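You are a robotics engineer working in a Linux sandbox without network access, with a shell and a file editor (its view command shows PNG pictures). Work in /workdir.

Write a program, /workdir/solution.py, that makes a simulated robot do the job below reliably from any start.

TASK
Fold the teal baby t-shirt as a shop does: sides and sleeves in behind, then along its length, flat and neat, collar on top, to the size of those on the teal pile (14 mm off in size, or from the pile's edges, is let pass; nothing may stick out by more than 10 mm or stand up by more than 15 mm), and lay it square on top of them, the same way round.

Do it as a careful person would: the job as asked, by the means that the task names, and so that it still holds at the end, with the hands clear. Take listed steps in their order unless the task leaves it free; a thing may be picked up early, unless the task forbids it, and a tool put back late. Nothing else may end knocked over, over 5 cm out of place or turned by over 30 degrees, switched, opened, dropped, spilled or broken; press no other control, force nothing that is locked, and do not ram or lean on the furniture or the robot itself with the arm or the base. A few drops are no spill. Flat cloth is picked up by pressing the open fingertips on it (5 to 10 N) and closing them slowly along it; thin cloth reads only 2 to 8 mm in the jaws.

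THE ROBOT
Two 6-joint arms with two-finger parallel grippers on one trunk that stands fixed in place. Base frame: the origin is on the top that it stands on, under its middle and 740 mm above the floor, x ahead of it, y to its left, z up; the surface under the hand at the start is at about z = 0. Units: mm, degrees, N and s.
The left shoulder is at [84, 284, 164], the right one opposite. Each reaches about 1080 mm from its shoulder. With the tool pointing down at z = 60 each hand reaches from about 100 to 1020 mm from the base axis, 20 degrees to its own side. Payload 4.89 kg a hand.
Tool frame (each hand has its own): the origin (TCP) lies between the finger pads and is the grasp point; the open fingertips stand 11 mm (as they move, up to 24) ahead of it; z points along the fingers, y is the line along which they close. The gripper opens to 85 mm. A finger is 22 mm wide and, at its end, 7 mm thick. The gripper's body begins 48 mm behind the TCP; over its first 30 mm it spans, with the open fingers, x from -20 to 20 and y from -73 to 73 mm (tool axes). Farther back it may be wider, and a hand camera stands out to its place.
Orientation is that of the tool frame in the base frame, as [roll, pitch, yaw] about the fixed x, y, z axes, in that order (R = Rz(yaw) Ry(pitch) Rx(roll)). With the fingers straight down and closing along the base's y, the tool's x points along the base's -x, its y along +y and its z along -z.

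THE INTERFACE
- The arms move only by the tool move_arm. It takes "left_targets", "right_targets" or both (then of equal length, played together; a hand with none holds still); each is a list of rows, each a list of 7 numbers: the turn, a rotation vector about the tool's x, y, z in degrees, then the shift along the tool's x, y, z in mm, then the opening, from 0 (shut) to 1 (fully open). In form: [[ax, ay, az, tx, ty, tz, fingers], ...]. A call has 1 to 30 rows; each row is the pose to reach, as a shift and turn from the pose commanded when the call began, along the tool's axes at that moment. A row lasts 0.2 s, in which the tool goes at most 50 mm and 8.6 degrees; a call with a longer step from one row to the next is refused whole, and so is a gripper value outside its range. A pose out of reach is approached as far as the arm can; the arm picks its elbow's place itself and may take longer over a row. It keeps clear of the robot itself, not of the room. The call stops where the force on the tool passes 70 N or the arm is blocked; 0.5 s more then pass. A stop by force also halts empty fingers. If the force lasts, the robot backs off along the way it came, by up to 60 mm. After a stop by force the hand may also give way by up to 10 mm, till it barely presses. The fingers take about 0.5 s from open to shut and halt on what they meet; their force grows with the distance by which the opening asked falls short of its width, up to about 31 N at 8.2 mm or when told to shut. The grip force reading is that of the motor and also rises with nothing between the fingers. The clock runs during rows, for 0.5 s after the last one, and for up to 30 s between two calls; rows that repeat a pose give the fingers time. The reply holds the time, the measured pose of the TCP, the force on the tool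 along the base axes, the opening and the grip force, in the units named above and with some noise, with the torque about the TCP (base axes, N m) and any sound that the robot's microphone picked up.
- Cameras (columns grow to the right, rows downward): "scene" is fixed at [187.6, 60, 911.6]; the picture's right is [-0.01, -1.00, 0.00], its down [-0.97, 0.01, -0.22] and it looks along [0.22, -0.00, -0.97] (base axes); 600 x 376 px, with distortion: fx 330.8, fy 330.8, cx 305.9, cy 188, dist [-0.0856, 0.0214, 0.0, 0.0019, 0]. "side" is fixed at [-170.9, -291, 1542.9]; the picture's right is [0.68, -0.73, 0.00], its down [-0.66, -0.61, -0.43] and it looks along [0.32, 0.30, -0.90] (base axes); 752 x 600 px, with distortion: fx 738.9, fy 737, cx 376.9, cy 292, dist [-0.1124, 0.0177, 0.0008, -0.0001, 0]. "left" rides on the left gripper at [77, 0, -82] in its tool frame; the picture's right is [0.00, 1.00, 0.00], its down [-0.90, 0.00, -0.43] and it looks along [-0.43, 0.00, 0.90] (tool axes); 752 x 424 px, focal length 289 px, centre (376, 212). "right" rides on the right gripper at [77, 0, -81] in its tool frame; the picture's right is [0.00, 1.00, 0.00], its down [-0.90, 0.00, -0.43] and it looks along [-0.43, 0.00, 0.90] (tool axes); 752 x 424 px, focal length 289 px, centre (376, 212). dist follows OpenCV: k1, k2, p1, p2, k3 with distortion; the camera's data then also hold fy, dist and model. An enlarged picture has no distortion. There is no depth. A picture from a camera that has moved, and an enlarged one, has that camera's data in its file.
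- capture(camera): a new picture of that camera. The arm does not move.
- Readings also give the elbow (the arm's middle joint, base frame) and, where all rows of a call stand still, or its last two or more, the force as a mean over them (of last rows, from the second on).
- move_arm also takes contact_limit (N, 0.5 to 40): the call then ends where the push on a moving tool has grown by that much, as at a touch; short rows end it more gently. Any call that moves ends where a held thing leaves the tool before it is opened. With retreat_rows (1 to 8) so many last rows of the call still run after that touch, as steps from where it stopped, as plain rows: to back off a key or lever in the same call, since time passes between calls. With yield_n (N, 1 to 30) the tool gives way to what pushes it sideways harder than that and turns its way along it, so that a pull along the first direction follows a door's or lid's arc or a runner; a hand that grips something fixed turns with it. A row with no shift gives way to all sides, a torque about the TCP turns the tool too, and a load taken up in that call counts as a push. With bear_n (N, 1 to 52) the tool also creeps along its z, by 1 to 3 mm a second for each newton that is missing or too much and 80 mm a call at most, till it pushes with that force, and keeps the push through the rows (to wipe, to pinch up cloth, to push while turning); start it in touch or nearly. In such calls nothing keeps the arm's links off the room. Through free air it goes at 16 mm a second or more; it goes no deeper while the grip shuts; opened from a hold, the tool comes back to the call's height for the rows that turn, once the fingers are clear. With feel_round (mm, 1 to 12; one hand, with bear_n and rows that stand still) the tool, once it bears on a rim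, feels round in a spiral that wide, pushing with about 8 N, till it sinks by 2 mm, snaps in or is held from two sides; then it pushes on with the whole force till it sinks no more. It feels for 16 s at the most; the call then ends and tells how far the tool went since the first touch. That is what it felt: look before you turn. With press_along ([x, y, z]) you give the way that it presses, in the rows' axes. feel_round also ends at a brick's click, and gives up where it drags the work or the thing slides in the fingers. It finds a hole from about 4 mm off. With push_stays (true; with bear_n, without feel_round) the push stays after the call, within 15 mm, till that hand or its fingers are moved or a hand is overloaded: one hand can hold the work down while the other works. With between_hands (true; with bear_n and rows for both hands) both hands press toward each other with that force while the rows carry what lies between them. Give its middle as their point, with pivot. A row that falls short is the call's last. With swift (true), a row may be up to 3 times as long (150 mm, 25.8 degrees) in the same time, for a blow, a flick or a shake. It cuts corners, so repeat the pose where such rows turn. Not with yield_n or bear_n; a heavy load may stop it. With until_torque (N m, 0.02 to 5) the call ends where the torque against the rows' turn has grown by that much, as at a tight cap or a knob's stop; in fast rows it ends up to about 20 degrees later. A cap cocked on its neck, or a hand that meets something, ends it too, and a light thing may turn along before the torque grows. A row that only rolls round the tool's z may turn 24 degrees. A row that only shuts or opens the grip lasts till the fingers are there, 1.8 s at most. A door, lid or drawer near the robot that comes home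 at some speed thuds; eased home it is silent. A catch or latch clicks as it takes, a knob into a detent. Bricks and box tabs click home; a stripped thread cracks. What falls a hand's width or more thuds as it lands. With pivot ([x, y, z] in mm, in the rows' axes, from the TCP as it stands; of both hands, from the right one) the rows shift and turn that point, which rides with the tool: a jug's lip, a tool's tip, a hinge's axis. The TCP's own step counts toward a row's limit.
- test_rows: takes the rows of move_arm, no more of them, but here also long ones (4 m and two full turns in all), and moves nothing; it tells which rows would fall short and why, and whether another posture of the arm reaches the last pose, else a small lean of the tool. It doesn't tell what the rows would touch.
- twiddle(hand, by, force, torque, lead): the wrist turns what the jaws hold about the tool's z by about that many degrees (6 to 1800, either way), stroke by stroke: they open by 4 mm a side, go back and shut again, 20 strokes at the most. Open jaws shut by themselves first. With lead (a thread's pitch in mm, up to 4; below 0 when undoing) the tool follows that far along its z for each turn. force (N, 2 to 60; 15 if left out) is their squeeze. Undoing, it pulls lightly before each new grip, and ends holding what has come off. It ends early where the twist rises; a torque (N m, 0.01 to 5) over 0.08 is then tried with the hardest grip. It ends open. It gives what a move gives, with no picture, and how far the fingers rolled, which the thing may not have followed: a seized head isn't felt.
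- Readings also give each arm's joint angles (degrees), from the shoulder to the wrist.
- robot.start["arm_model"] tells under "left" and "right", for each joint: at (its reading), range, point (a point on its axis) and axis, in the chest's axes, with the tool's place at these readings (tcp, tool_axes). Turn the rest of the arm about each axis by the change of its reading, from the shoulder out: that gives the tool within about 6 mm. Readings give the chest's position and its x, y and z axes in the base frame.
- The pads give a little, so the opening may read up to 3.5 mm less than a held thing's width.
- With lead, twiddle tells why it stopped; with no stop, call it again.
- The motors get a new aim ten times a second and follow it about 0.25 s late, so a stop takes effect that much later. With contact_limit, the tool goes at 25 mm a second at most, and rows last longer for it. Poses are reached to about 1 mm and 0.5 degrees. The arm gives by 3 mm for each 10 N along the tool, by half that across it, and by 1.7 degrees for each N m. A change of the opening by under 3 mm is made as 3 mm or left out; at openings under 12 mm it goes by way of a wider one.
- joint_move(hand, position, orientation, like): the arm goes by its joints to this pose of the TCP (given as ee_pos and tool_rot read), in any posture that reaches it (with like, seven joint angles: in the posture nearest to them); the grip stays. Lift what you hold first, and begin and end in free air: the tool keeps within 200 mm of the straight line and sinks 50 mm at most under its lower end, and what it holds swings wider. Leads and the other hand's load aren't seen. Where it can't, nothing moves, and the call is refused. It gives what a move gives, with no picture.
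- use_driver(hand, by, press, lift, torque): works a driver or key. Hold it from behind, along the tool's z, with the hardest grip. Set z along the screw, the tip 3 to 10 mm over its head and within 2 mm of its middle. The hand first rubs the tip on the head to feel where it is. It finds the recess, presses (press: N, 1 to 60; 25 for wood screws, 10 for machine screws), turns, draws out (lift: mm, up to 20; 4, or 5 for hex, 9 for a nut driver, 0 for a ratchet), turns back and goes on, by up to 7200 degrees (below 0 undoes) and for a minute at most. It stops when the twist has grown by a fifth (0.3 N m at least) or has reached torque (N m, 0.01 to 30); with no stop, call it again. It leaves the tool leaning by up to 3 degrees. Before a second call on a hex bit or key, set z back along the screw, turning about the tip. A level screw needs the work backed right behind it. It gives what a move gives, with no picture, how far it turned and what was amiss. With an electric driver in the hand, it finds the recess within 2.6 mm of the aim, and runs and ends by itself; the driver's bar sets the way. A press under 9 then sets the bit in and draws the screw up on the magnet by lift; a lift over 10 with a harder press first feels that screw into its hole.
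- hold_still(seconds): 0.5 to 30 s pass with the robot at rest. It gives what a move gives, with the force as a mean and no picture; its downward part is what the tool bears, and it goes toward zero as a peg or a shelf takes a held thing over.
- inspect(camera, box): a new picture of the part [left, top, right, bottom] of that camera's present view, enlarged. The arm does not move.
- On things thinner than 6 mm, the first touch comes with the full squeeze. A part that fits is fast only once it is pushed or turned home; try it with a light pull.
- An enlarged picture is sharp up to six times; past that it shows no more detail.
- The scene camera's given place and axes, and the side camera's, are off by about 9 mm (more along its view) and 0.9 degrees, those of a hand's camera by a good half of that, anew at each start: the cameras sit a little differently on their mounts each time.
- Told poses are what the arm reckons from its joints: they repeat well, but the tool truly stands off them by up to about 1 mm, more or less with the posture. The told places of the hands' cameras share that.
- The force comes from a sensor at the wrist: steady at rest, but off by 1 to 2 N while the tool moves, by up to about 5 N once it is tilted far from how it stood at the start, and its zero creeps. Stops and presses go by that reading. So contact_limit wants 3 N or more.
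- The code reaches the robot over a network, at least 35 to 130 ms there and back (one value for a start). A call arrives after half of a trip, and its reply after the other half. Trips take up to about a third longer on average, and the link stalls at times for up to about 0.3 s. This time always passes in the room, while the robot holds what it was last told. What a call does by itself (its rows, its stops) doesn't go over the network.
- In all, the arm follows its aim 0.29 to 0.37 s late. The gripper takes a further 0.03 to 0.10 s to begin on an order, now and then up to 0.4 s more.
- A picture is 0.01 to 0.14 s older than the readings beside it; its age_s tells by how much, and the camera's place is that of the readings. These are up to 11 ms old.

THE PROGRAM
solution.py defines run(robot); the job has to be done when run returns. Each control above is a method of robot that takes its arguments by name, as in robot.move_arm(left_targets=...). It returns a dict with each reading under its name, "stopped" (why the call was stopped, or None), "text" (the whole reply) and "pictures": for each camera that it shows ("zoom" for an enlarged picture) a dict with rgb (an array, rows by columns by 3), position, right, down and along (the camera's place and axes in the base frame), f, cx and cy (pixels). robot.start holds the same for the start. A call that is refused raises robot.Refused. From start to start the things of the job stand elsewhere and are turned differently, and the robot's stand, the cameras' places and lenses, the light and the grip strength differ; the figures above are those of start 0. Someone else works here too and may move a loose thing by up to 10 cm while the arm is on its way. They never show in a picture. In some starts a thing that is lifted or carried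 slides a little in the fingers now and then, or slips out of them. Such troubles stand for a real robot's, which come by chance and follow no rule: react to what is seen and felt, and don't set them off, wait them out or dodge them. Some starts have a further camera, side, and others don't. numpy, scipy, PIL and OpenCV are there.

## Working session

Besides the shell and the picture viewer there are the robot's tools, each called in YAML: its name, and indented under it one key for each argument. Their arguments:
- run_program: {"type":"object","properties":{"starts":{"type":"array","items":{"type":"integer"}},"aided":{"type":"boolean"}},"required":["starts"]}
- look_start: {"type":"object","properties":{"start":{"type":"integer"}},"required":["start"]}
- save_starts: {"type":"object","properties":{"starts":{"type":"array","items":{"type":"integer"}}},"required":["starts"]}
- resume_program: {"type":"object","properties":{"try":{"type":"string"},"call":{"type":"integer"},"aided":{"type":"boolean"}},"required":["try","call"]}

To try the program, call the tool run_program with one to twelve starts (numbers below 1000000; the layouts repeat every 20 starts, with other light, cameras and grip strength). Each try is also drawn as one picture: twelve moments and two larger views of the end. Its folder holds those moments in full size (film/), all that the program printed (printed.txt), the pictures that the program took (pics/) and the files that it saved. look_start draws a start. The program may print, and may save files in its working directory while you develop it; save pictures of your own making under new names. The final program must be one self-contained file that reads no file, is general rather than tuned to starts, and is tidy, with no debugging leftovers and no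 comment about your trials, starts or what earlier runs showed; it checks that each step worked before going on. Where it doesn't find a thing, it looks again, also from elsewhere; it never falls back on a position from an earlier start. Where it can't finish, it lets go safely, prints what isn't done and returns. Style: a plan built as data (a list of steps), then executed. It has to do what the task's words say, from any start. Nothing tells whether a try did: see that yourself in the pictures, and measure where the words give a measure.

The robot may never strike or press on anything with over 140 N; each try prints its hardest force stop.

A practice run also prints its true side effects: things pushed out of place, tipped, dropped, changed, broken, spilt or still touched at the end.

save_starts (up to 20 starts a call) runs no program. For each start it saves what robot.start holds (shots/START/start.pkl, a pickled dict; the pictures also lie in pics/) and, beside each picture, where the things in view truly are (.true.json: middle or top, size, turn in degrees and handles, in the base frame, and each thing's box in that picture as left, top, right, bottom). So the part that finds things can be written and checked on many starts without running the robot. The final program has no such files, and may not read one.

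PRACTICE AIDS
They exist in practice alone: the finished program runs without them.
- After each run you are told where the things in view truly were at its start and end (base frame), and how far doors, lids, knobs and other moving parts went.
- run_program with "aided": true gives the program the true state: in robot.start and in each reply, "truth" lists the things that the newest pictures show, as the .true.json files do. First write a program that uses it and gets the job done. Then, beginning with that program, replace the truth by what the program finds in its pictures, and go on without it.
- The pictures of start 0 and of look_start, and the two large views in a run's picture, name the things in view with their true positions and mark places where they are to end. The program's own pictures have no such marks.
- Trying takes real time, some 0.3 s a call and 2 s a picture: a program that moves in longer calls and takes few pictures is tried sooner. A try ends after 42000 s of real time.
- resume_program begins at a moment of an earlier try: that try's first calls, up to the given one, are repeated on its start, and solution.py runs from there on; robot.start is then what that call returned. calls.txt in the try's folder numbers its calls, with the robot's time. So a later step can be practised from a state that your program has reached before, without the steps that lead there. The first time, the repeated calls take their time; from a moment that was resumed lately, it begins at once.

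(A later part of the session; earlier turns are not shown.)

```bash
cd /workdir; cat src/a_head.py src/b_model.py src/d_rig.py
```

```text
"""Fold the teal baby t-shirt with two hands and lay it on the teal pile.

Lengths are in mm and angles in degrees. On a shirt, u runs toward the collar and v to its left.
"""
from collections import namedtuple
from itertools import product

import cv2
import numpy as np
from scipy.ndimage import uniform_filter1d
from scipy.optimize import least_squares
from scipy.spatial import cKDTree
from scipy.spatial.transform import Rotation

HANDS = ('left', 'right')
SIDE = {'left': 1, 'right': -1}


class Trouble(Exception):
    """A step cannot be finished."""


# ---------------------------------------------------------------- plane geometry

def toward(heading):
    return np.array([np.cos(np.radians(heading)), np.sin(np.radians(heading))])


def heading_of(vector):
    return float(np.degrees(np.arctan2(vector[1], vector[0])))


def wrap(angle):
    return (angle + 180) % 360 - 180


def distance(a, b):
    return float(np.linalg.norm(np.subtract(a, b)))


class Frame:
    """A place and a heading on the table."""

    def __init__(self, origin, heading):
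        self.origin, self.heading = np.array(origin, float), float(heading)
        self.axes = np.array([toward(heading), toward(heading + 90)])

    def __call__(self, u, v):
        return self.world((u, v))

    def world(self, points):
        return self.origin + np.asarray(points, float) @ self.axes

    def local(self, points):
        return (np.asarray(points, float) - self.origin) @ self.axes.T

    def moved(self, u, v=0, turn=0):
        return Frame(self(u, v), self.heading + turn)

    def near(self, other, shift, turn):
        return distance(self.origin, other.origin) <= shift and abs(wrap(self.heading - other.heading)) <= turn


class Border:
    """Points on the border of teal cloth, each with its outward normal."""

    def __init__(self, points, normals):
        self.points, self.normals = np.reshape(points, (-1, 2)), np.reshape(normals, (-1, 2))

    def __len__(self):
        return len(self.points)

    def __getitem__(self, chosen):
        return Border(self.points[chosen], self.normals[chosen])

    def __add__(self, other):
        return Border(np.vstack([self.points, other.points]), np.vstack([self.normals, other.normals]))

    @classmethod
    def of(cls, polygon):
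        """The border of an anticlockwise polygon."""
        points, normals = [], []
        for a, b in zip(polygon, np.roll(polygon, -1, axis=0)):
            count = max(1, round(distance(a, b)))
            points.append(a + np.outer((np.arange(count) + 0.5) / count, b - a))
            normals.append(np.tile(toward(heading_of(b - a) - 90), (count, 1)))
        return cls(np.vstack(points), np.vstack(normals))

    def seen_from(self, frame):
        return Border(frame.local(self.points), self.normals @ frame.axes.T)

    def placed_in(self, frame):
        return Border(frame.world(self.points), self.normals @ frame.axes)

    def around(self, point, radius):
        return self[np.linalg.norm(self.points - point, axis=1) < radius]

    def within(self, u_range, v_range):
        low, high = np.sort([u_range, v_range]).T
        return self[np.all((self.points > low) & (self.points < high), axis=1)]

    def facing(self, heading, closeness=0.75):
        return self[self.normals @ toward(heading) > closeness]

    def matches(self, other):
        """For each point of the other border, the distance and index of the nearest one facing the same way."""
        own, theirs = (np.hstack([b.points, 12 * b.normals]) for b in (self, other))
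        index = cKDTree(own).query(theirs)[1]
        gaps = np.linalg.norm(other.points - self.points[index], axis=1)
        return np.where(np.sum(other.normals * self.normals[index], axis=1) > 0.6, gaps, np.inf), index


def symmetric(left_half):
    """The anticlockwise polygon whose left half is given from the hem to the collar."""
    half = np.array(left_half, float)
    return np.vstack([half[:-1] * [1, -1], half[:0:-1]])


# ---------------------------------------------------------------- the garment

SHIRT = symmetric([(0, 0), (0, 114), (-1.3, 129), (1, 134.6), (187, 134.7), (204.5, 137), (189.5, 173.5),
                   (195, 179.5), (211, 188), (260, 218), (270.5, 209.2), (289.4, 177.3), (314.4, 127.6), (341.5, 65),
                   (348, 54), (355.5, 45), (350, 36.5), (345.5, 25), (343, 13), (342.2, 0)])
SHIRT_BORDER = Border.of(SHIRT)
SHIRT_LENGTH = 355
CUFF_SLOPE, SEAM_SLOPE = 29, 23
CLOTH_TOP = 1.5
FOLD_LENGTH, FOLD_WIDTH, FOLD_TOP = 168, 155, 20
PILE_TOP = 2 * FOLD_TOP
TEAL = np.array([0.67, 1, 0.98])
DISC_RADIUS = 36.6



# ---------------------------------------------------------------- the arms

CAMERA_ON_TOOL = np.array([77, 0, -82])
OPEN = 85


def pose(spot, z, phi, opening, lean=(0, 0)):
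    """A hand's pose: the place midway between its fingertips, its turn about the vertical (at 0 the fingers
    close along y), how far its fingertips swing out toward x and y, and its opening."""
    return np.array([*spot, z, phi, *lean, opening], float)


def finger_reach(opening):
    return np.interp(opening, [0, 20, 34, 50, 70, 85], [24, 23.4, 22.3, 20, 15.5, 11])


def tool_of(aim):
    """The TCP and the tool's orientation for a pose."""
    phi, lean_x, lean_y, opening = aim[3:]
    turn = Rotation.from_rotvec([lean_y, -lean_x, 0], degrees=True) * Rotation.from_euler(
        'xz', [180, phi + 180], degrees=True)
    return aim[:3] - turn.apply([0, 0, finger_reach(opening)]), turn


def eye(spot, z, phi):
    """The pose that holds the hand's camera over the spot, with the fingers out of its view of it."""
    aim = pose(spot, z, phi, OPEN, -12.5 * toward(phi))
    aim[:3] += tool_of(aim)[1].apply([0, 0, finger_reach(OPEN)] - CAMERA_ON_TOOL)
    return aim


def at_height(aim, z):
    return np.array([*aim[:2], z, *aim[3:]])


class Rig:
    """The robot's two hands and its cameras."""

    def __init__(self, robot):
        self.robot, self.state = robot, robot.start
        self.aims = {hand: pose((0, 0), 0, 0, min(self.gap(hand), OPEN)) for hand in HANDS}
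        self.camera_errors = {hand: np.zeros(6) for hand in HANDS}
        chest, axes = (np.array(robot.start[key]) for key in ('chest position', 'chest axes'))
        self.bases = {hand: (chest + robot.start['arm_model'][hand]['point'][0] @ axes)[:2] for hand in HANDS}

    def gap(self, hand):
        return self.state[hand + '_grip_width']

    def push(self, hand):
        return self.state[hand + '_wrist_force'][2]

    def tool(self, hand):
        return (np.array(self.state[hand + '_ee_pos'], float),
                Rotation.from_euler('xyz', self.state[hand + '_tool_rot'], degrees=True))

    def pose(self, hand):
        """Where the hand stands now."""
        tcp, turn = self.tool(hand)
        last, pointing = self.aims[hand], turn.apply([0, 0, 1])
        lean = np.degrees(np.arccos(min(-pointing[2], 1))) * toward(heading_of(pointing))
        upright = Rotation.from_rotvec([-lean[1], lean[0], 0], degrees=True) * turn
        phi = last[3] + wrap(heading_of(upright.apply([-1, 0, 0])) - last[3])
        tips = tcp + pointing * finger_reach(last[6])
        return pose(tips[:2], tips[2], phi, last[6], lean)

    def rows(self, paths, step):
        """The hands' paths, played together and cut into rows that are short enough."""
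        rows = [{hand: self.pose(hand) for hand in paths}]
        for i in range(max(map(len, paths.values()))):
            start, goal = rows[-1], {hand: path[min(i, len(path) - 1)] for hand, path in paths.items()}
            count = 1
            for hand in paths:
                (a, turn_a), (b, turn_b) = tool_of(start[hand]), tool_of(goal[hand])
                turn = max(np.degrees((turn_a.inv() * turn_b).magnitude()),
                           np.linalg.norm((goal[hand] - start[hand])[3:6]))
                count = max(count, int(np.ceil(distance(a, b) / step)), int(np.ceil(turn / 8.2)))
            rows += [{hand: start[hand] + (goal[hand] - start[hand]) * k / count for hand in paths}
                     for k in range(1, count + 1)]
        return rows[1:]

    def move(self, paths, step=46, **options):
        """Take each hand through its list of poses."""
        rows = self.rows(paths, step)
        for part in np.array_split(rows, int(np.ceil(len(rows) / 30))):
            self.state = self.robot.move_arm(
                **{hand + '_targets': self.targets(hand, [row[hand] for row in part]) for hand in paths}, **options)
            self.aims.update(part[-1])
            if self.state['stopped']:
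                self.aims.update({hand: self.pose(hand) for hand in paths})
                if 'left the tool' not in self.state['stopped'] or any(self.gap(hand) < 20 for hand in paths):
                    raise Trouble(self.state['stopped'])
                return self.move({hand: path[-1:] for hand, path in paths.items()}, step, **options)
        for hand in paths:
            if distance(self.pose(hand)[:2], self.aims[hand][:2]) > 12:
                raise Trouble(f'the {hand} hand cannot reach its place')

    def targets(self, hand, aims):
        """The poses as turns and shifts from where the tool stands."""
        tcp, turn = self.tool(hand)
        return [[*(turn.inv() * goal_turn).as_rotvec(degrees=True).tolist(), *turn.inv().apply(goal - tcp).tolist(),
                 float(np.clip(aim[6] / OPEN, 0, 1))] for aim, (goal, goal_turn) in zip(aims, map(tool_of, aims))]

    def press(self, paths, force, step=46):
        """Bear on what lies under the first poses, then follow the others along it."""
        for _ in range(5):
            self.move({hand: [self.pose(hand)] * 4 for hand in paths}, bear_n=force)
            if all(self.push(hand) > force / 2 for hand in paths):
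                break
        else:
            raise Trouble('the fingers find nothing to bear on')
        sunk = {hand: self.pose(hand)[2] - path[0][2] for hand, path in paths.items()}
        self.move({hand: [at_height(aim, aim[2] + sunk[hand]) for aim in path] for hand, path in paths.items()},
                  step, bear_n=force)

    def travel(self, goals, z=55):
        """Go to the poses, keeping at least that high on the way."""
        paths = {}
        for hand, goal in goals.items():
            here = self.pose(hand)
            paths[hand] = [at_height(here, max(here[2], z)), at_height(goal, max(goal[2], z)), goal]
        self.move(paths)

    def look(self, camera):
        return self.view(camera, self.robot.capture(camera=camera)['pictures'][camera])

    def view(self, camera, picture):
        """The view of a picture taken where the hands stand now, without the camera's own fingers."""
        view = View(picture)
        if camera in HANDS:
            view.correct(self.camera_errors[camera])
            tcp, turn = self.tool(camera)
            half, end = self.gap(camera) / 2, finger_reach(self.gap(camera)) + 1
            profile = [(half - 2, end), (half + 11, end), (half + 30, end - 44), (78, -60), (half - 2, -60)]
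            for side in (1, -1):
                view.hide(tcp + turn.apply([(x, side * y, z) for x in (-13, 13) for y, z in profile]))
        return view
```

```bash
cd /workdir; cat src/e_job.py | head -420
```

```text
# ---------------------------------------------------------------- handling cloth

HELD = 1.0
SLIDE_FORCE, TURN_FORCE, PINCH_FORCE, PAT_FORCE = 4, 6, 7, 10

# A pinch: how wide the fingers stand, how far they lean to bear on both cloth and table, and how thick the cloth is.
Pinch = namedtuple('Pinch', 'span lean thickness')
ONE_LAYER, SHOULDER, PACKAGE = Pinch(27, 3, 2), Pinch(30, 4, 7), Pinch(46, 10, 14)


class Grip(namedtuple('Grip', 'edge outward phi pinch floor', defaults=[0])):
    """A hand's hold on the cloth: a point of its edge, the heading of the edge's normal, the hand's turn, the kind
    of pinch and the height of what the cloth lies on."""

    @classmethod
    def on(cls, frame, edge, outward, phi, *rest):
        return cls(frame.world(edge), frame.heading + outward, frame.heading + phi, *rest)

    @property
    def spot(self):
        """Where the inner finger stands; the outer one begins just off the edge."""
        return self.edge - (self.pinch.span - 2) * toward(self.outward)

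    def jaws(self, opening, clearance, lean=None, out=0):
        """The pose with the inner finger that far out from its spot and the lowest fingertip that high."""
        lean = self.pinch.lean if lean is None else lean
        cos, sin = toward(lean)
        return pose(self.spot + (out + cos * opening / 2) * toward(self.outward),
                    self.floor + clearance + (opening / 2 + 7) * sin, self.phi, opening, -lean * toward(self.outward))

    def widened(self):
        return self._replace(pinch=self.pinch._replace(span=self.pinch.span + 4))

    def mirrored(self, line):
        """The same hold after a fold over the u axis of the line's frame."""
        u, v = line.local(self.edge)
        swing = wrap(2 * (line.heading + 90 - self.outward))
        return self._replace(edge=line(u, -v), outward=self.outward + swing + 180, phi=self.phi + swing)


def take(rig, grips, border, level):
    """Pinch the cloth's edges, once each hand's camera has shown its border still there; gives the holds as taken."""
    grips, empty = dict(grips), list(grips)
    rig.travel({hand: grip.jaws(grip.pinch.span, 55) for hand, grip in grips.items()})
    for _ in range(3):
        if any(rig.look(hand).belies(border.around(grips[hand].spot, 70), level) for hand in empty):
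            raise Trouble('the cloth is not where it was seen')
        spans = {hand: grips[hand].pinch.span for hand in empty}
        rig.move({hand: [grips[hand].jaws(span, z) for z in (25, 2 + grips[hand].pinch.thickness / 3)]
                  for hand, span in spans.items()})
        closing = np.linspace(1, 0, int(min(spans.values()) / 3.3) + 1)
        rig.press({hand: [grips[hand].jaws(span * f, 0) for f in closing] for hand, span in spans.items()}, PINCH_FORCE)
        empty = [hand for hand in empty if rig.gap(hand) < HELD]
        if not empty:
            return grips
        rig.move({hand: [grips[hand].jaws(0, 6), grips[hand].jaws(spans[hand], 12), grips[hand].jaws(spans[hand], 55)]
                  for hand in empty})
        grips.update({hand: grips[hand].widened() for hand in empty})
    raise Trouble('the fingers do not catch the cloth')


def both_hold(rig):
    return all(rig.gap(hand) > HELD / 2 for hand in HANDS)


# Where a held edge goes: over which line, to what height and with what lean of the hand.
Landing = namedtuple('Landing', 'line height lean')


def fold(rig, grips, landings, sweep):
    """Carry each held edge in an arc over its line, lay it down and draw the fingers off it.

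    The sweep lists the opening, and how far out and up the fingers then are.
    """
    arcs, exits = {}, {}
    rows = int(max(abs(landings[hand].line.local(grip.spot)[1]) for hand, grip in grips.items()) / 11) + 1
    for hand, grip in grips.items():
        line, height, lean = landings[hand]
        landed = grip.mirrored(line)
        start, end = grip.jaws(0, 2), landed.jaws(0, height, lean)
        arcs[hand] = []
        for f in np.linspace(0, 1, rows + 1)[1:]:
            aim = start + (end - start) * f
            aim[:2] = grip.spot + (landed.spot - grip.spot) * (1 - np.cos(np.pi * f)) / 2
            aim[2] += 0.4 * distance(grip.spot, landed.spot) * np.sin(np.pi * f)
            arcs[hand].append(aim)
        exits[hand] = [landed.jaws(opening, height + up, lean, out - opening * toward(lean)[0])
                       for opening, out, up in sweep]
    rig.move({hand: arc[:2] for hand, arc in arcs.items()})
    if not both_hold(rig):
        rig.move({hand: [grip.jaws(0, 8)] for hand, grip in grips.items()})
        raise Trouble('the cloth did not come up with both hands')
    rig.move({hand: arc[2:] + exits[hand] for hand, arc in arcs.items()})


def pat(rig, frame, spots, floor=0):
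    """Press the folded shirt flat with both hands, at each spot and its mirror image."""
    for u, v in spots:
        aims = {hand: pose(frame(u, v * side), floor + 12, frame.heading - 90 * side, 24) for hand, side in SIDE.items()}
        above = {hand: at_height(aim, floor + 42) for hand, aim in aims.items()}
        rig.travel(above, floor + 42)
        rig.move({hand: [aim] for hand, aim in aims.items()}, 15)
        rig.press({hand: [aim] for hand, aim in aims.items()}, PAT_FORCE)
        rig.move({hand: [aim] for hand, aim in above.items()}, 20)


class Load:
    """The folded shirt, held by both hands at its collar end."""

    DRAG = 6
    CARRYING, HANGING, LYING, SPLAY = np.array([(25, 28), (38, 32), (8, 10), (0, 5)])

    def __init__(self, rig, grips, piece):
        self.rig, self.wide = rig, PACKAGE.span + 6
        self.spots = {hand: piece.frame.local(grip.spot) for hand, grip in grips.items()}
        self.hang = np.mean([u for u, _ in self.spots.values()]) + piece.length / 2

    def go(self, frame, stations, step):
        """A station: how far the hands are ahead of the fold's place in the frame, their height, lean and opening."""
        self.rig.move({hand: [pose(frame.world(self.spots[hand] + (ahead - self.hang + opening / 2, 0)), z,
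                                   frame.heading - 90 * side, opening, -(lean + side * self.SPLAY) @ frame.axes)
                              for ahead, z, lean, opening in stations] for hand, side in SIDE.items()}, step)

    def lift(self, frame, floor, clear_of):
        hang = self.hang
        self.go(frame, [(hang - 10, floor + 45, (0, 0), 0), (hang - 45, floor + 110, (0, 0), 0),
                        (hang - 65, clear_of + hang + 40, (8, 0), 0)], 30)

    def bring(self, frame, top):
        self.go(frame, [(70, top + self.hang + 40, self.CARRYING, 0)], 25)

    def lay(self, frame, top):
        """Set the fold down first, let the rest tip forward onto its place and open the hands."""
        hang, start, end = self.hang, self.HANGING, self.LYING
        tipping = [(hang * np.sin(tilt) - self.DRAG, top + 2 + hang * np.cos(tilt), start + (end - start) * f, 0)
                   for tilt, f in zip(np.radians([0, 20, 40, 55, 68]), (0, 0.1, 0.4, 0.65, 0.85))]
        self.go(frame, [(-self.DRAG, top + hang + 20, start, 0), *tipping, (hang, top + 17, end, 0)], 20)
        opening = [(hang, top + 17 + gap / 14, end, gap) for gap in np.linspace(0, self.wide, 7)[1:]]
        self.go(frame, [*opening, (hang, top + 75, end, self.wide)], 30)


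# ---------------------------------------------------------------- the job

WORK = Frame((178, 40), 6)
TURNED = Frame((335, 25), 0)
PARKED = {'left': pose((330, 300), 200, -45, OPEN), 'right': pose((260, -220), 200, 90, OPEN)}
TOLERANCE = 14
HEM_TO_FOLD = 180
TURN_BACK = 8
PATS = [(-64, 60)]

# For each side and hand: how far from the shirt's middle the hand's line runs, the landing's height and its lean.
# The lines differ from the fold's own because a cuff lands long and a hem's corner springs back.
SIDE_LANDINGS = {1: {'left': (83.5, 7, 50), 'right': (71, 7, 50)}, -1: {'left': (88, 13, 50), 'right': (77, 7, 30)}}
SIDE_SWEEP = ((10, 2, 1), (20, 8, 1), (24, 20, 2), (24, 34, 8), (24, 34, 40))
SHOULDER_SWEEP = ((16, 12, 2), (26, 24, 2), (28, 40, 3), (28, 56, 4), (28, 50, 20), (28, 20, 32))


class Job:
    """The steps of the job, their checks, and what is known of the shirt and the pile."""

    def __init__(self, robot):
        self.rig = Rig(robot)
        self.fixed_cameras = [camera for camera in robot.start['pictures'] if camera not in HANDS]
        self.overview = [self.rig.view(camera, picture) for camera, picture in robot.start['pictures'].items()]
        self.view = None
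        self.spot, self.floor = WORK(SHIRT_LENGTH / 2, 0), 0
        self.shirt, self.sides_in = None, ()
        self.package = self.outline = self.print_to_middle = self.corners = None
        self.pile = self.pile_top = self.pile_spot = None
        self.calibrated = self.flattened = False

    # -------- looking

    def look_from_above(self, spot, z, hand='left', phi=None):
        other = HANDS[hand == 'left']
        self.rig.travel({hand: eye(spot, z, -90 * SIDE[hand] if phi is None else phi), other: PARKED[other]})
        return self.rig.look(hand)

    def look_over_pile(self, spot, z=280):
        base = self.rig.bases['right']
        return self.look_from_above(np.maximum(spot, base + (220, -30)), z, 'right')

    def overviews(self):
        """Sets of views of the whole table: the last one if it still holds, then new ones from other places."""
        if self.overview:
            yield self.overview
        for x, y in ((330, 360), (400, 200)):
            self.rig.travel({hand: eye((x, side * y), 340, -90 * side) for hand, side in SIDE.items()})
            self.overview = [self.rig.look(camera) for camera in (*HANDS, *self.fixed_cameras)]
            yield self.overview

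    def forget_views(self, spot=None):
        """The cloth is about to move, or may have moved; it is next looked for at the spot."""
        self.view = self.overview = None
        self.spot = self.spot if spot is None else spot

    def survey(self):
        """Note how the shirt lies, with a new look if it may have moved since the last one."""
        if self.view:
            return
        for hand, z in (('left', 290), ('right', 260), ('left', 330)):
            view = self.look_over_pile(self.spot, z) if self.floor else self.look_from_above(self.spot, z, hand)
            if self.note_package(view) or self.note_shirt(view):
                self.view = view
                return
        raise Trouble('the shirt is not to be made out')

    def note_shirt(self, view):
        headings = self.shirt.heading + np.arange(-30, 31, 5)
        found = not self.floor and find_shirt([view], ((), (1,), (1, -1)), headings, self.spot, 200)
        if found:
            (self.sides_in, self.shirt), self.package = found, None
        return bool(found)

    def note_package(self, view):
        found = read_print(view, self.floor + FOLD_TOP, self.spot, 130)
        seen = view.border(self.floor + 8)
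        outline = found and measure(seen, Piece(found[0].moved(4), FOLD_LENGTH, FOLD_WIDTH))
        if not outline:
            return False
        if self.floor:
            # The pile's own edges may show round the shirt, so here the print tells where it lies.
            self.package = self.package._replace(frame=found[0].moved(*self.print_to_middle))
        else:
            self.corners = {hand: end_corner(seen, outline, side) for hand, side in SIDE.items()}
            self.package, self.print_to_middle = outline, found[0].local(outline.frame.origin)
        self.outline = outline
        return True

    def find_pile(self):
        """Note roughly where the pile is."""
        for views in self.overviews():
            if self.package:
                for view in views:
                    view.hide(np.array([(*self.package.frame(u, v), z)
                                        for u, v, z in product((-90, 90), (-90, 90), (0, FOLD_TOP))]))
            self.pile_spot = find_disc(views, PILE_TOP, TABLE_MIDDLE, TABLE_REACH)
            if self.pile_spot is not None:
                return
        raise Trouble('the pile is not to be seen')

    def measure_pile(self):
        """Note how the pile's top shirt lies and how high it is."""
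        for _ in range(4):
            spot = self.pile_spot
            view = self.look_over_pile(spot)
            found = read_print(view, PILE_TOP, spot, 130)
            if not found:
                self.find_pile()
                continue
            top = view.place[2] - (view.place[2] - PILE_TOP) * DISC_RADIUS / found[1]
            disc = (read_print(view, top, found[0].origin, 30) or found)[0]
            pile = measure(view.border(top - FOLD_TOP / 2), Piece(disc.moved(8, -7), FOLD_LENGTH, FOLD_WIDTH))
            self.pile_spot = disc.origin
            if pile and distance(disc.origin, spot) < 50:
                self.pile, self.pile_top = pile, top
                return
        raise Trouble('the pile is not to be made out')

    def pile_has_moved(self):
        """Whether the print is seen elsewhere or, if the hanging shirt hides it, wood is seen round its place."""
        view = self.rig.look('left')
        found = read_print(view, self.pile_top, self.pile_spot, 130)
        if found:
            return distance(found[0].origin, self.pile_spot) > 10
        return view.share(is_warm, self.pile_spot + 55 * toward(np.arange(0, 360, 5)).T, self.pile_top) > 0.2

    # -------- checks

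    def pile_is_found(self):
        return self.pile_spot is not None

    def shirt_is_placed(self):
        for views in self.overviews():
            found = find_shirt(views, [()], range(-180, 180, 5), TABLE_MIDDLE, TABLE_REACH)
            if found:
                self.shirt, self.view = found[1], views[0]
                return self.shirt.near(WORK, 15, 4)
        raise Trouble('the spread shirt is not to be seen')

    def cameras_are_true(self):
        self.survey()
        return self.calibrated

    def side_is_in(self, side):
        self.survey()
        seen = self.view.border(3).seen_from(self.shirt)
        fold_line = seen.facing(90 * side).within((20, 320), (side * 50, side * 110))
        beyond = seen.within((-20, 350), (side * 110, side * 150))
        return side in self.sides_in and len(fold_line) > 150 and len(beyond) < 10

    def is_halved(self):
        self.survey()
        return self.package is not None

    def package_frame(self):
        if not self.is_halved():
            raise Trouble('the shirt has come unfolded')
        return self.package.frame

    def is_turned(self):
        return abs(wrap(self.package_frame().heading - TURNED.heading)) < 20

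    def is_flat(self):
        return self.is_turned() and self.flattened

    def is_on_pile(self):
        frame = self.package_frame()
        return self.floor > 0 and frame.near(self.pile.frame, TOLERANCE - 2, 7)

    def hands_are_clear(self):
        return all(self.rig.pose(hand)[2] > 150 and self.rig.gap(hand) > 20 for hand in HANDS)

    def matches_pile(self):
        return max(abs(self.outline.length - self.pile.length), abs(self.outline.width - self.pile.width)) <= TOLERANCE

    # -------- steps

    def place_shirt(self):
        """Slide the spread shirt under both hands to where both can reach all its corners."""
        start, rig = self.shirt, self.rig
        if abs(wrap(start.heading)) > 60:
            raise Trouble('the shirt lies turned too far')
        u = next((u for u in range(180, 290, 10)
                  if all(distance(start(u, 100 * side), rig.bases[hand]) > 295 for hand, side in SIDE.items())), 290)

        def hands(frame, z, v=100):
            return {hand: pose(frame(u, v * side), z, frame.heading - 90 * side, OPEN) for hand, side in SIDE.items()}

        self.forget_views()
        rig.travel(hands(start, 80))
        seen, support = fit(SHIRT_BORDER, borders([rig.look(hand) for hand in HANDS], CLOTH_TOP), start)
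        if support < 200 or not seen.near(start, 30, 8):
            raise Trouble('the shirt is not where it was seen')
        low, there = hands(seen, 5), hands(WORK, 5, 101.5)
        rig.move({hand: [at_height(aim, 30), aim] for hand, aim in low.items()})
        rig.press({hand: [low[hand], there[hand]] for hand in HANDS}, SLIDE_FORCE, step=14)
        rig.move({hand: [at_height(aim, 130)] for hand, aim in there.items()})
        self.overview = [rig.look(hand) for hand in HANDS]

    def true_cameras(self):
        """Find how each hand's camera sits on its mount, from views of the shirt from opposite sides."""
        views = {hand: [self.look_from_above(self.shirt(u, 0), z, hand, phi * SIDE[hand])
                        for u, z, phi in ((230, 290, 90), (175, 200, 0), (130, 290, -90))] for hand in HANDS[::-1]}
        errors, shirt = mounting_errors(views, self.shirt)
        for view in views['left'] + views['right']:
            if fit(SHIRT_BORDER, view.border(CLOTH_TOP), shirt, (2,))[1] < 150:
                raise Trouble('the views of the shirt do not agree')
        self.rig.camera_errors, self.shirt, self.view, self.calibrated = errors, shirt, views['left'][-1], True

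    def fold_side(self, side):
        """Fold a side in, with the left hand at the cuff and the right hand at the hem's corner."""
        shirt = self.shirt
        grips = {'left': Grip.on(shirt, (258, side * 215), side * (90 + CUFF_SLOPE), side * CUFF_SLOPE, ONE_LAYER),
                 'right': Grip.on(shirt, (10, side * 135), side * 90, 180, ONE_LAYER)}
        landings = {hand: Landing(shirt.moved(0, side * v), height, lean)
                    for hand, (v, height, lean) in SIDE_LANDINGS[side].items()}
        self.forget_views(shirt(SHIRT_LENGTH / 2, -15))
        fold(self.rig, take(self.rig, grips, SHIRT_BORDER.placed_in(shirt), CLOTH_TOP), landings, SIDE_SWEEP)

    def halve(self):
        """Fold the collar end over onto the hem, with a hand at each shoulder."""
        seen = self.view.border(3)
        strip = measure(seen, Piece(self.shirt.moved(SHIRT_LENGTH / 2), SHIRT_LENGTH, FOLD_WIDTH))
        if strip is None:
            raise Trouble('the shirt does not lie in a straight strip')
        grips = {hand: Grip.on(strip.frame, shoulder(seen, strip, side), side * SEAM_SLOPE, side * (SEAM_SLOPE - 90),
                               SHOULDER) for hand, side in SIDE.items()}
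        landing = Landing(strip.frame.moved(HEM_TO_FOLD - strip.length / 2, 0, 90), 20, 0)
        self.forget_views(strip.frame(-SHIRT_LENGTH / 4, 0))
        fold(self.rig, take(self.rig, grips, seen, 3), dict.fromkeys(HANDS, landing), SHOULDER_SWEEP)

    def turn_round(self):
        """Turn the folded shirt on the table under the right hand, so that its collar points the pile's way."""
        start, rig = self.package.frame, self.rig
        turn = (TURNED.heading - start.heading + 45) % 360 - 45
        low = pose(start.origin, 10, TURNED.heading + 90 - turn, 80)
        # The upper layers run ahead of the lowest; turning a little too far and back squares them again.
        past, there = (pose(TURNED.origin, 10, TURNED.heading + 90 + 0.04 * turn + extra, 80)
                       for extra in (TURN_BACK / 2, -TURN_BACK / 2))
        self.forget_views(TURNED.origin)
        rig.travel({'left': PARKED['left'], 'right': at_height(low, 30)})
        rig.move({'right': [low]}, 10)
        rig.press({'right': [low, past, past, there]}, TURN_FORCE)
        rig.move({'right': [pose(there[:2], 45, there[3], OPEN)]}, 15)

    def flatten(self):
        self.forget_views(self.package.frame.origin)
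        pat(self.rig, self.package.frame, PATS)
        self.flattened = True

    def lay_on_pile(self):
        """Lift the folded shirt by its collar end, carry it hanging and lay it down on the pile."""
        frame, floor, rig = self.package.frame, self.floor, self.rig
        seen = self.view.border(floor + 8)
        if not floor:
            self.measure_pile()
        grips = {hand: Grip.on(frame, self.corners[hand], 0, -90 * side, PACKAGE, floor) for hand, side in SIDE.items()}
        self.forget_views(frame.origin)
        load = Load(rig, take(rig, grips, seen, floor + 8), self.package)
        load.lift(frame, floor, self.pile_top)
        if both_hold(rig):
            load.bring(self.pile.frame, self.pile_top)
        if not both_hold(rig) or self.pile_has_moved():
            reason = 'the pile has been moved' if both_hold(rig) else 'the shirt has slipped out of a hand'
            self.spot, self.floor = TURNED.origin, 0
            load.bring(TURNED, self.pile_top)
            load.lay(TURNED, 0)
            raise Trouble(reason)
        self.spot, self.floor = self.pile.frame.origin, self.pile_top
        load.lay(self.pile.frame, self.pile_top)

    def clear_hands(self):
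        self.rig.travel(PARKED)

    def let_go(self):
        """Open both hands where they are, lift them clear and draw them apart."""
        self.forget_views()
        here = {hand: self.rig.pose(hand) for hand in HANDS}
```

```bash
cd /workdir; tail -n +418 src/e_job.py; cat src/f_plan.py; cat src/c_vision.py
```

```text
        """Open both hands where they are, lift them clear and draw them apart."""
        self.forget_views()
        here = {hand: self.rig.pose(hand) for hand in HANDS}
        apart = here['left'][:2] - here['right'][:2]
        apart *= max(260 / np.linalg.norm(apart) - 1, 0) / 2
        paths = {}
        for hand, aim in here.items():
            opening, z = max(aim[6], 30), max(aim[2], self.floor + 110)
            paths[hand] = [pose(aim[:2], aim[2] + 6, aim[3], opening, aim[4:6]),
                           pose(aim[:2], z, aim[3], opening, aim[4:6]),
                           pose(aim[:2] + SIDE[hand] * apart, z, aim[3], opening)]
        try:
            self.rig.move(paths)
        except Trouble as trouble:
            print(f'The hands did not come clear: {trouble}')


# ---------------------------------------------------------------- the plan

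Step = namedtuple('Step', 'name act is_done arguments', defaults=[()])
PLAN = [
    Step('find the pile', Job.find_pile, Job.pile_is_found),
    Step('slide the shirt within reach of both hands', Job.place_shirt, Job.shirt_is_placed),
    Step('true the hand cameras', Job.true_cameras, Job.cameras_are_true),
    Step('fold the left side and sleeve in', Job.fold_side, Job.side_is_in, (1,)),
    Step('fold the right side and sleeve in', Job.fold_side, Job.side_is_in, (-1,)),
    Step('fold the shirt along its length', Job.halve, Job.is_halved),
    Step('turn it the same way round as the pile', Job.turn_round, Job.is_turned),
    Step('press it flat', Job.flatten, Job.is_flat),
    Step('lay it square on the pile', Job.lay_on_pile, Job.is_on_pile),
    Step('take the hands clear', Job.clear_hands, Job.hands_are_clear),
    Step('have it the size of the pile', None, Job.matches_pile),
]
ATTEMPTS = 3


def carry_out(job, step):
    """Act until the step's check passes; gives None then, and otherwise what stood in the way."""
    reason = 'it does not come out right'
    for attempt in range(ATTEMPTS + 1):
        try:
            if step.is_done(job, *step.arguments):
                return None
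            if step.act and attempt < ATTEMPTS:
                step.act(job, *step.arguments)
        except (Trouble, job.rig.robot.Refused) as trouble:
            reason = str(trouble)
            job.let_go()
    return reason


def run(robot):
    job = Job(robot)
    for index, step in enumerate(PLAN):
        reason = carry_out(job, step)
        if reason:
            job.let_go()
            print(f'Stopped: {reason}. Not done: ' + '; '.join(later.name for later in PLAN[index:]) + '.')
            return
    print('The shirt lies folded on the pile.')
# ---------------------------------------------------------------- seeing

TABLE_MIDDLE, TABLE_REACH = np.array([380, 0]), 550
GRAIN = 5
MOUNTING_SPREAD = [3, 3, 5, 0.3, 0.3, 0.3]


def is_teal(rgb):
    r, g, b = np.moveaxis(rgb, -1, 0)
    return (g - r > 0.08 * (g + r + 10)) & (b < 1.2 * g) & (b > 0.75 * g)


def is_warm(rgb):
    """The wood of the table and the cream of the print."""
    r, g, b = np.moveaxis(rgb, -1, 0)
    return (g - r < 0.04 * (g + r)) & (b < 0.95 * r) & (r > 35)


def balanced(rgb):
    """The picture without its colour cast, judged by the teal in it."""
    teal = rgb[is_teal(rgb)]
    if len(teal) < 1500:
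        return rgb
    return rgb * np.clip(TEAL / np.median(teal / teal[:, 1:2], axis=0), 0.87, 1.15).astype(np.float32)


class View:
    """One picture, with the place of its camera."""

    def __init__(self, picture):
        self.rgb = balanced(cv2.GaussianBlur(np.asarray(picture['rgb'], np.float32), (0, 0), 0.9))
        self.told = (np.array(picture['position'], float),
                     np.array([picture[axis] for axis in ('right', 'down', 'along')], float))
        self.place, self.axes = self.told
        self.lens = np.array([[picture['f'], 0, picture['cx']],
                              [0, picture.get('fy', picture['f']), picture['cy']], [0, 0, 1]], float)
        self.dist = np.array(picture.get('dist') if picture.get('dist') is not None else [0] * 5, float)
        self.rays = None

    def correct(self, error):
        """Allow for how the camera sits on its mount: a shift and a turn along its own axes."""
        place, axes = self.told
        self.place = place + error[:3] @ axes
        self.axes = Rotation.from_rotvec(error[3:], degrees=True).as_matrix() @ axes

    def pixels(self, points):
        x, y, depth = np.moveaxis((points - self.place) @ self.axes.T, -1, 0)
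        x, y = x / np.maximum(depth, 1), y / np.maximum(depth, 1)
        k1, k2, p1, p2, k3 = self.dist
        r2 = np.minimum(x * x + y * y, 2.0)
        gain = 1 + r2 * (k1 + r2 * (k2 + r2 * k3))
        bent = np.stack([x * gain + 2 * p1 * x * y + p2 * (r2 + 2 * x * x),
                         y * gain + 2 * p2 * x * y + p1 * (r2 + 2 * y * y)], axis=-1)
        return bent * np.diag(self.lens)[:2] + self.lens[:2, 2]

    def colours(self, pixels):
        return cv2.remap(self.rgb, pixels.astype(np.float32), None, cv2.INTER_LINEAR)

    def hide(self, corners):
        """Blank out the body with these corners."""
        hull = cv2.convexHull(np.clip(self.pixels(corners), -5000, 5000).astype(np.int32))
        cv2.fillConvexPoly(self.rgb, hull, (0, 0, 0))

    def colours_at(self, points, z):
        return self.colours(self.pixels(np.dstack([points, np.full(points.shape[:2], z)])))

    def share(self, is_colour, points, z):
        """The share of the points on the level z that show this colour."""
        return np.mean(is_colour(self.colours_at(points[None], z))) if len(points) else 0

    def belies(self, border, z):
        """Whether the cloth is seen not to end at this border."""
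        inside, outside = (border.points + out * border.normals for out in (-10, 10))
        return self.share(is_warm, inside, z) > 0.25 or self.share(is_teal, outside, z) > 0.25

    def from_above(self, middle, reach, z, grain):
        """The colours on the level z in a square about the middle, indexed by y and x."""
        ticks = np.arange(-reach, reach + grain / 2, grain)
        return self.colours_at(middle + np.stack(np.meshgrid(ticks, ticks), axis=-1), z)

    def trace(self):
        """The rays to where teal meets wood or print, each with a second ray just outside the teal."""
        mask = cv2.morphologyEx(is_teal(self.rgb).astype(np.uint8), cv2.MORPH_OPEN, np.ones((3, 3), np.uint8))
        contours = [c[:, 0] for c in cv2.findContours(mask, cv2.RETR_LIST, cv2.CHAIN_APPROX_NONE)[0] if len(c) > 60]
        if not contours:
            return np.zeros((0, 2, 3))
        spots = np.vstack(contours)[:30000]
        smooth = cv2.GaussianBlur(mask.astype(np.float32), (0, 0), 2.5)
        out = -np.stack([slope[spots[:, 1], spots[:, 0]] for slope in np.gradient(smooth)[::-1]], axis=1)
        out /= np.linalg.norm(out, axis=1, keepdims=True) + 1e-9
        steps = np.linspace(-3, 4, 15)
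        across = self.colours(spots[:, None] + steps[:, None] * out[:, None])
        good = is_teal(across[:, 0]) & is_warm(across[:, -1]) & (across[:, -1, 0] > across[:, 0, 0])
        if not good.any():
            return np.zeros((0, 2, 3))
        green = (across[..., 1] - across[..., 0])[good]
        share = np.clip((green - green[:, -1:]) / (green[:, :1] - green[:, -1:]), 0, 1)
        edge = spots[good] + (steps[0] - 0.25 + 0.5 * share.sum(axis=1))[:, None] * out[good]
        along = out[good] @ [[0, 1], [-1, 0]]
        pairs = np.stack([edge, edge + along], axis=1).reshape(-1, 1, 2)
        flat = cv2.undistortPoints(pairs, self.lens, self.dist).reshape(-1, 2, 2)
        return np.dstack([flat, np.ones(flat.shape[:2])])

    def border(self, z):
        """The border of all teal in the picture, taken to lie on the level z."""
        if self.rays is None:
            self.rays = self.trace()
        rays = self.rays @ self.axes
        points = self.place[:2] + rays[..., :2] * ((self.place[2] - z) / np.maximum(-rays[..., 2:], 0.05))
        normals = (points[:, 1] - points[:, 0]) @ [[0, 1], [-1, 0]]
        return Border(points[:, 0], normals / np.linalg.norm(normals, axis=1, keepdims=True))


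def borders(views, z):
    return sum((view.border(z) for view in views), Border([], []))


def search(views, shapes, z, middle, reach):
    """The shape and the place near the middle that agree best with the pictures, and how well (1 at best).

    A shape is a square of cells on the level z: 1 for teal, -1 for wood or print and 0 for either.
    """
    half = len(shapes[0]) // 2
    span = GRAIN * (reach // GRAIN + half)
    layers = [view.from_above(middle, span, z, GRAIN) for view in views]
    evidence = np.clip(sum(is_teal(rgb).astype(np.float32) - is_warm(rgb) for rgb in layers), -1, 1)
    peaks = [cv2.minMaxLoc(cv2.matchTemplate(evidence, shape.astype(np.float32), cv2.TM_CCORR)) for shape in shapes]
    best = int(np.argmax([peak[1] for peak in peaks]))
    _, agreement, _, cell = peaks[best]
    return best, middle + (np.array(cell) + half) * GRAIN - span, agreement / np.abs(shapes[best]).sum()


def find_shirt(views, foldings, headings, middle, reach):
    """Which sides of the shirt lie folded in (one of the foldings) and the frame at its hem; None if not in view."""
    def bounds(sides, folded):
        return [side * (folded if side in sides else SHIRT_LENGTH) for side in (-1, 1)]

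    choices, half, shapes = list(product(foldings, headings)), 60, []
    for sides, heading in choices:
        u, v = SHIRT_BORDER.points.T
        outline = np.column_stack([u - SHIRT_LENGTH / 2, np.clip(v, *bounds(sides, FOLD_WIDTH / 2))])
        cloth = np.zeros((2 * half + 1,) * 2, np.float32)
        cv2.fillPoly(cloth, [np.round(Frame((0, 0), heading).world(outline) / GRAIN + half).astype(np.int32)], 1)
        shapes.append(2 * cloth - cv2.dilate(cloth, np.ones((11, 11), np.uint8)))
    best, middle, score = search(views, shapes, 0, middle, reach)
    if score < 0.6:
        return None
    sides, heading = choices[best]
    unfolded = SHIRT_BORDER.within((-10, SHIRT_LENGTH + 10), bounds(sides, FOLD_WIDTH / 2 - 12))
    return sides, fit(unfolded, borders(views, CLOTH_TOP), Frame(middle, heading).moved(-SHIRT_LENGTH / 2))[0]


def find_disc(views, z, middle, reach):
    """The rough place of a cream disc on teal, or None."""
    radii = np.hypot(*np.mgrid[-11:12, -11:12]) * GRAIN
    shape = 1.0 * ((radii > 40) & (radii < 55)) - 2.0 * ((radii > 15) & (radii < 29))
    _, place, score = search(views, [shape], z, middle, reach)
    return place if score > 0.55 else None


def read_print(view, z, middle, reach):
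    """The frame at the print's disc, heading for the collar, and the disc's radius; None if it is not in view."""
    centre = find_disc([view], z, middle, reach)
    if centre is None:
        return None
    radius, seen = DISC_RADIUS, view.border(z)
    for slack in (12, 6, 3):
        spokes = seen.points - centre
        lengths = np.linalg.norm(spokes, axis=1)
        rim = seen.points[(abs(lengths - radius) < slack) & (np.sum(spokes * seen.normals, axis=1) < -0.8 * lengths)]
        if len(rim) < 40:
            return None
        circle = np.linalg.lstsq(np.column_stack([2 * rim, np.ones(len(rim))]), np.sum(rim ** 2, axis=1), rcond=None)[0]
        centre, radius = circle[:2], np.sqrt(circle[2] + circle[:2] @ circle[:2])
    spokes = toward(np.arange(0, 360, 2)).T
    rgb = view.colours_at(centre + radius * np.linspace(1.3, 1.55, 8)[:, None, None] * spokes, z)
    redness = np.mean(rgb[..., 0] / (rgb[..., 1] + 1), axis=0)
    lettering = uniform_filter1d(np.minimum(redness, np.percentile(redness, 88)), 35, mode='wrap')
    weights = np.clip(lettering - (lettering.max() + np.median(lettering)) / 2, 0, None)
    return Frame(centre, heading_of(-weights @ spokes)), radius


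def fit(pattern, seen, frame, reaches=(24, 14, 8, 5, 4)):
    """The frame that lays the pattern on the border seen, and the length of the pattern that is borne out."""
    centre = pattern.points.mean(axis=0)
    for reach in reaches:
        local = seen.seen_from(frame)
        gaps, index = pattern.matches(local)
        if np.sum(gaps < reach) < 20:
            return frame, 0
        points, partners = local.points[gaps < reach], pattern[index[gaps < reach]]
        misses = np.sum((points - partners.points) * partners.normals, axis=1)
        levers = np.sum((partners.points - centre) @ [[0, 1], [-1, 0]] * partners.normals, axis=1)
        slopes = np.column_stack([partners.normals, np.radians(levers)])
        weighted = slopes.T / (1 + (3 * misses / reach) ** 2)
        u, v, turn = np.linalg.solve(weighted @ slopes + np.eye(3), weighted @ misses)
        frame = frame.moved(*(centre + (u, v)), turn).moved(*-centre)
    return frame, int(np.sum(seen.seen_from(frame).matches(pattern)[0] < reaches[-1]))


def mounting_errors(views, shirt):
    """How each hand's camera sits on its mount, and the flat shirt's frame, such that all views of it agree."""
    def placed(values):
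        for hand, error in zip(HANDS, values[3:].reshape(2, 6)):
            for view in views[hand]:
                view.correct(error)
        return borders(views['left'] + views['right'], CLOTH_TOP).seen_from(shirt.moved(*values[:3]))

    def misses(values, chosen, partners, weights):
        offsets = np.sum((placed(values).points[chosen] - partners.points) * partners.normals, axis=1)
        return np.concatenate([weights * offsets, values[3:] / np.tile(MOUNTING_SPREAD, 2)])

    values = np.zeros(15)
    for reach in (20, 8, 4, 3):
        gaps, index = SHIRT_BORDER.matches(placed(values))
        chosen = gaps < reach
        pairs = chosen, SHIRT_BORDER[index[chosen]], 0.15 / np.hypot(1, 3 * gaps[chosen] / reach)
        values = least_squares(misses, values, x_scale='jac', max_nfev=5, args=pairs).x
    placed(values)
    return dict(zip(HANDS, values[3:].reshape(2, 6))), shirt.moved(*values[:3])


Piece = namedtuple('Piece', 'frame length width')


def straight(points):
    """The offset and slope of the line that gives the points' second coordinate, ignoring stray ones."""
    line = np.array([0, np.median(points[:, 1])])
    for slack in (8, 4, 2):
        line = np.polyfit(*points.T, 1, w=1 / np.hypot(1, (points[:, 1] - np.polyval(line, points[:, 0])) / slack))
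    return line[1], np.degrees(np.arctan(line[0]))


def measure(seen, guess):
    """The oblong with straight sides and a straight rear end that lies near the guess, or None."""
    frame, length, width = guess
    for slack in (40, 20, 14):
        local = seen.seen_from(frame)
        sides = [local.facing(90 * s).within((-0.33 * length, 0.33 * length), s * width / 2 + np.array([-slack, slack]))
                 for s in (1, -1)]
        rear = local.facing(180).within((-length / 2 - slack, -length / 2 + slack / 2), (-0.33 * width, 0.33 * width))
        front = local.facing(0, 0.3).within((length / 2 - slack, length / 2 + slack), (-0.4 * width, 0.4 * width))
        if min(map(len, (*sides, rear, front))) < 15:
            return None
        (left, left_turn), (right, right_turn) = (straight(side.points) for side in sides)
        back = np.median(rear.points[:, 0])
        tips = np.mean([np.max(front.points[:, 0], where=front.points[:, 1] * s > 0, initial=length / 2 - slack)
                        for s in (1, -1)])
        frame = frame.moved((back + tips) / 2, (left + right) / 2, (left_turn + right_turn) / 2)
        length, width = tips - back, left - right
    return Piece(frame, length, width)



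def shoulder(seen, strip, side):
    """The point of the shoulder seam by which to hold that side of the strip, in the strip's frame."""
    local, end = seen.seen_from(strip.frame), strip.length / 2
    flank = local.facing(90 * side).within((end - 67, end - 12), (side * 50, side * 110))
    if len(flank) > 15:
        v = side * max(abs(np.median(flank.points[:, 1])) - 9, 68)
        seam = local.facing(side * SEAM_SLOPE, 0.6).within((end - 47, end + 12), (v - 4, v + 4))
        if len(seam) > 1:
            return np.median(seam.points[:, 0]), v
    raise Trouble('a shoulder is not to be made out')


def end_corner(seen, package, side):
    """The point of the collar end by which to hold that side of the folded shirt, in its frame."""
    v, end = side * max(package.width / 2 - 15, 65), package.length / 2
    edge = seen.seen_from(package.frame).facing(0, 0.5).within((end - 35, end + 15), (side * 35, side * 95)).points
    if len(edge) < 3:
        raise Trouble('a corner of the folded shirt is not to be made out')
    return np.median(edge[np.argsort(abs(edge[:, 1] - v))[:12], 0]), v
```

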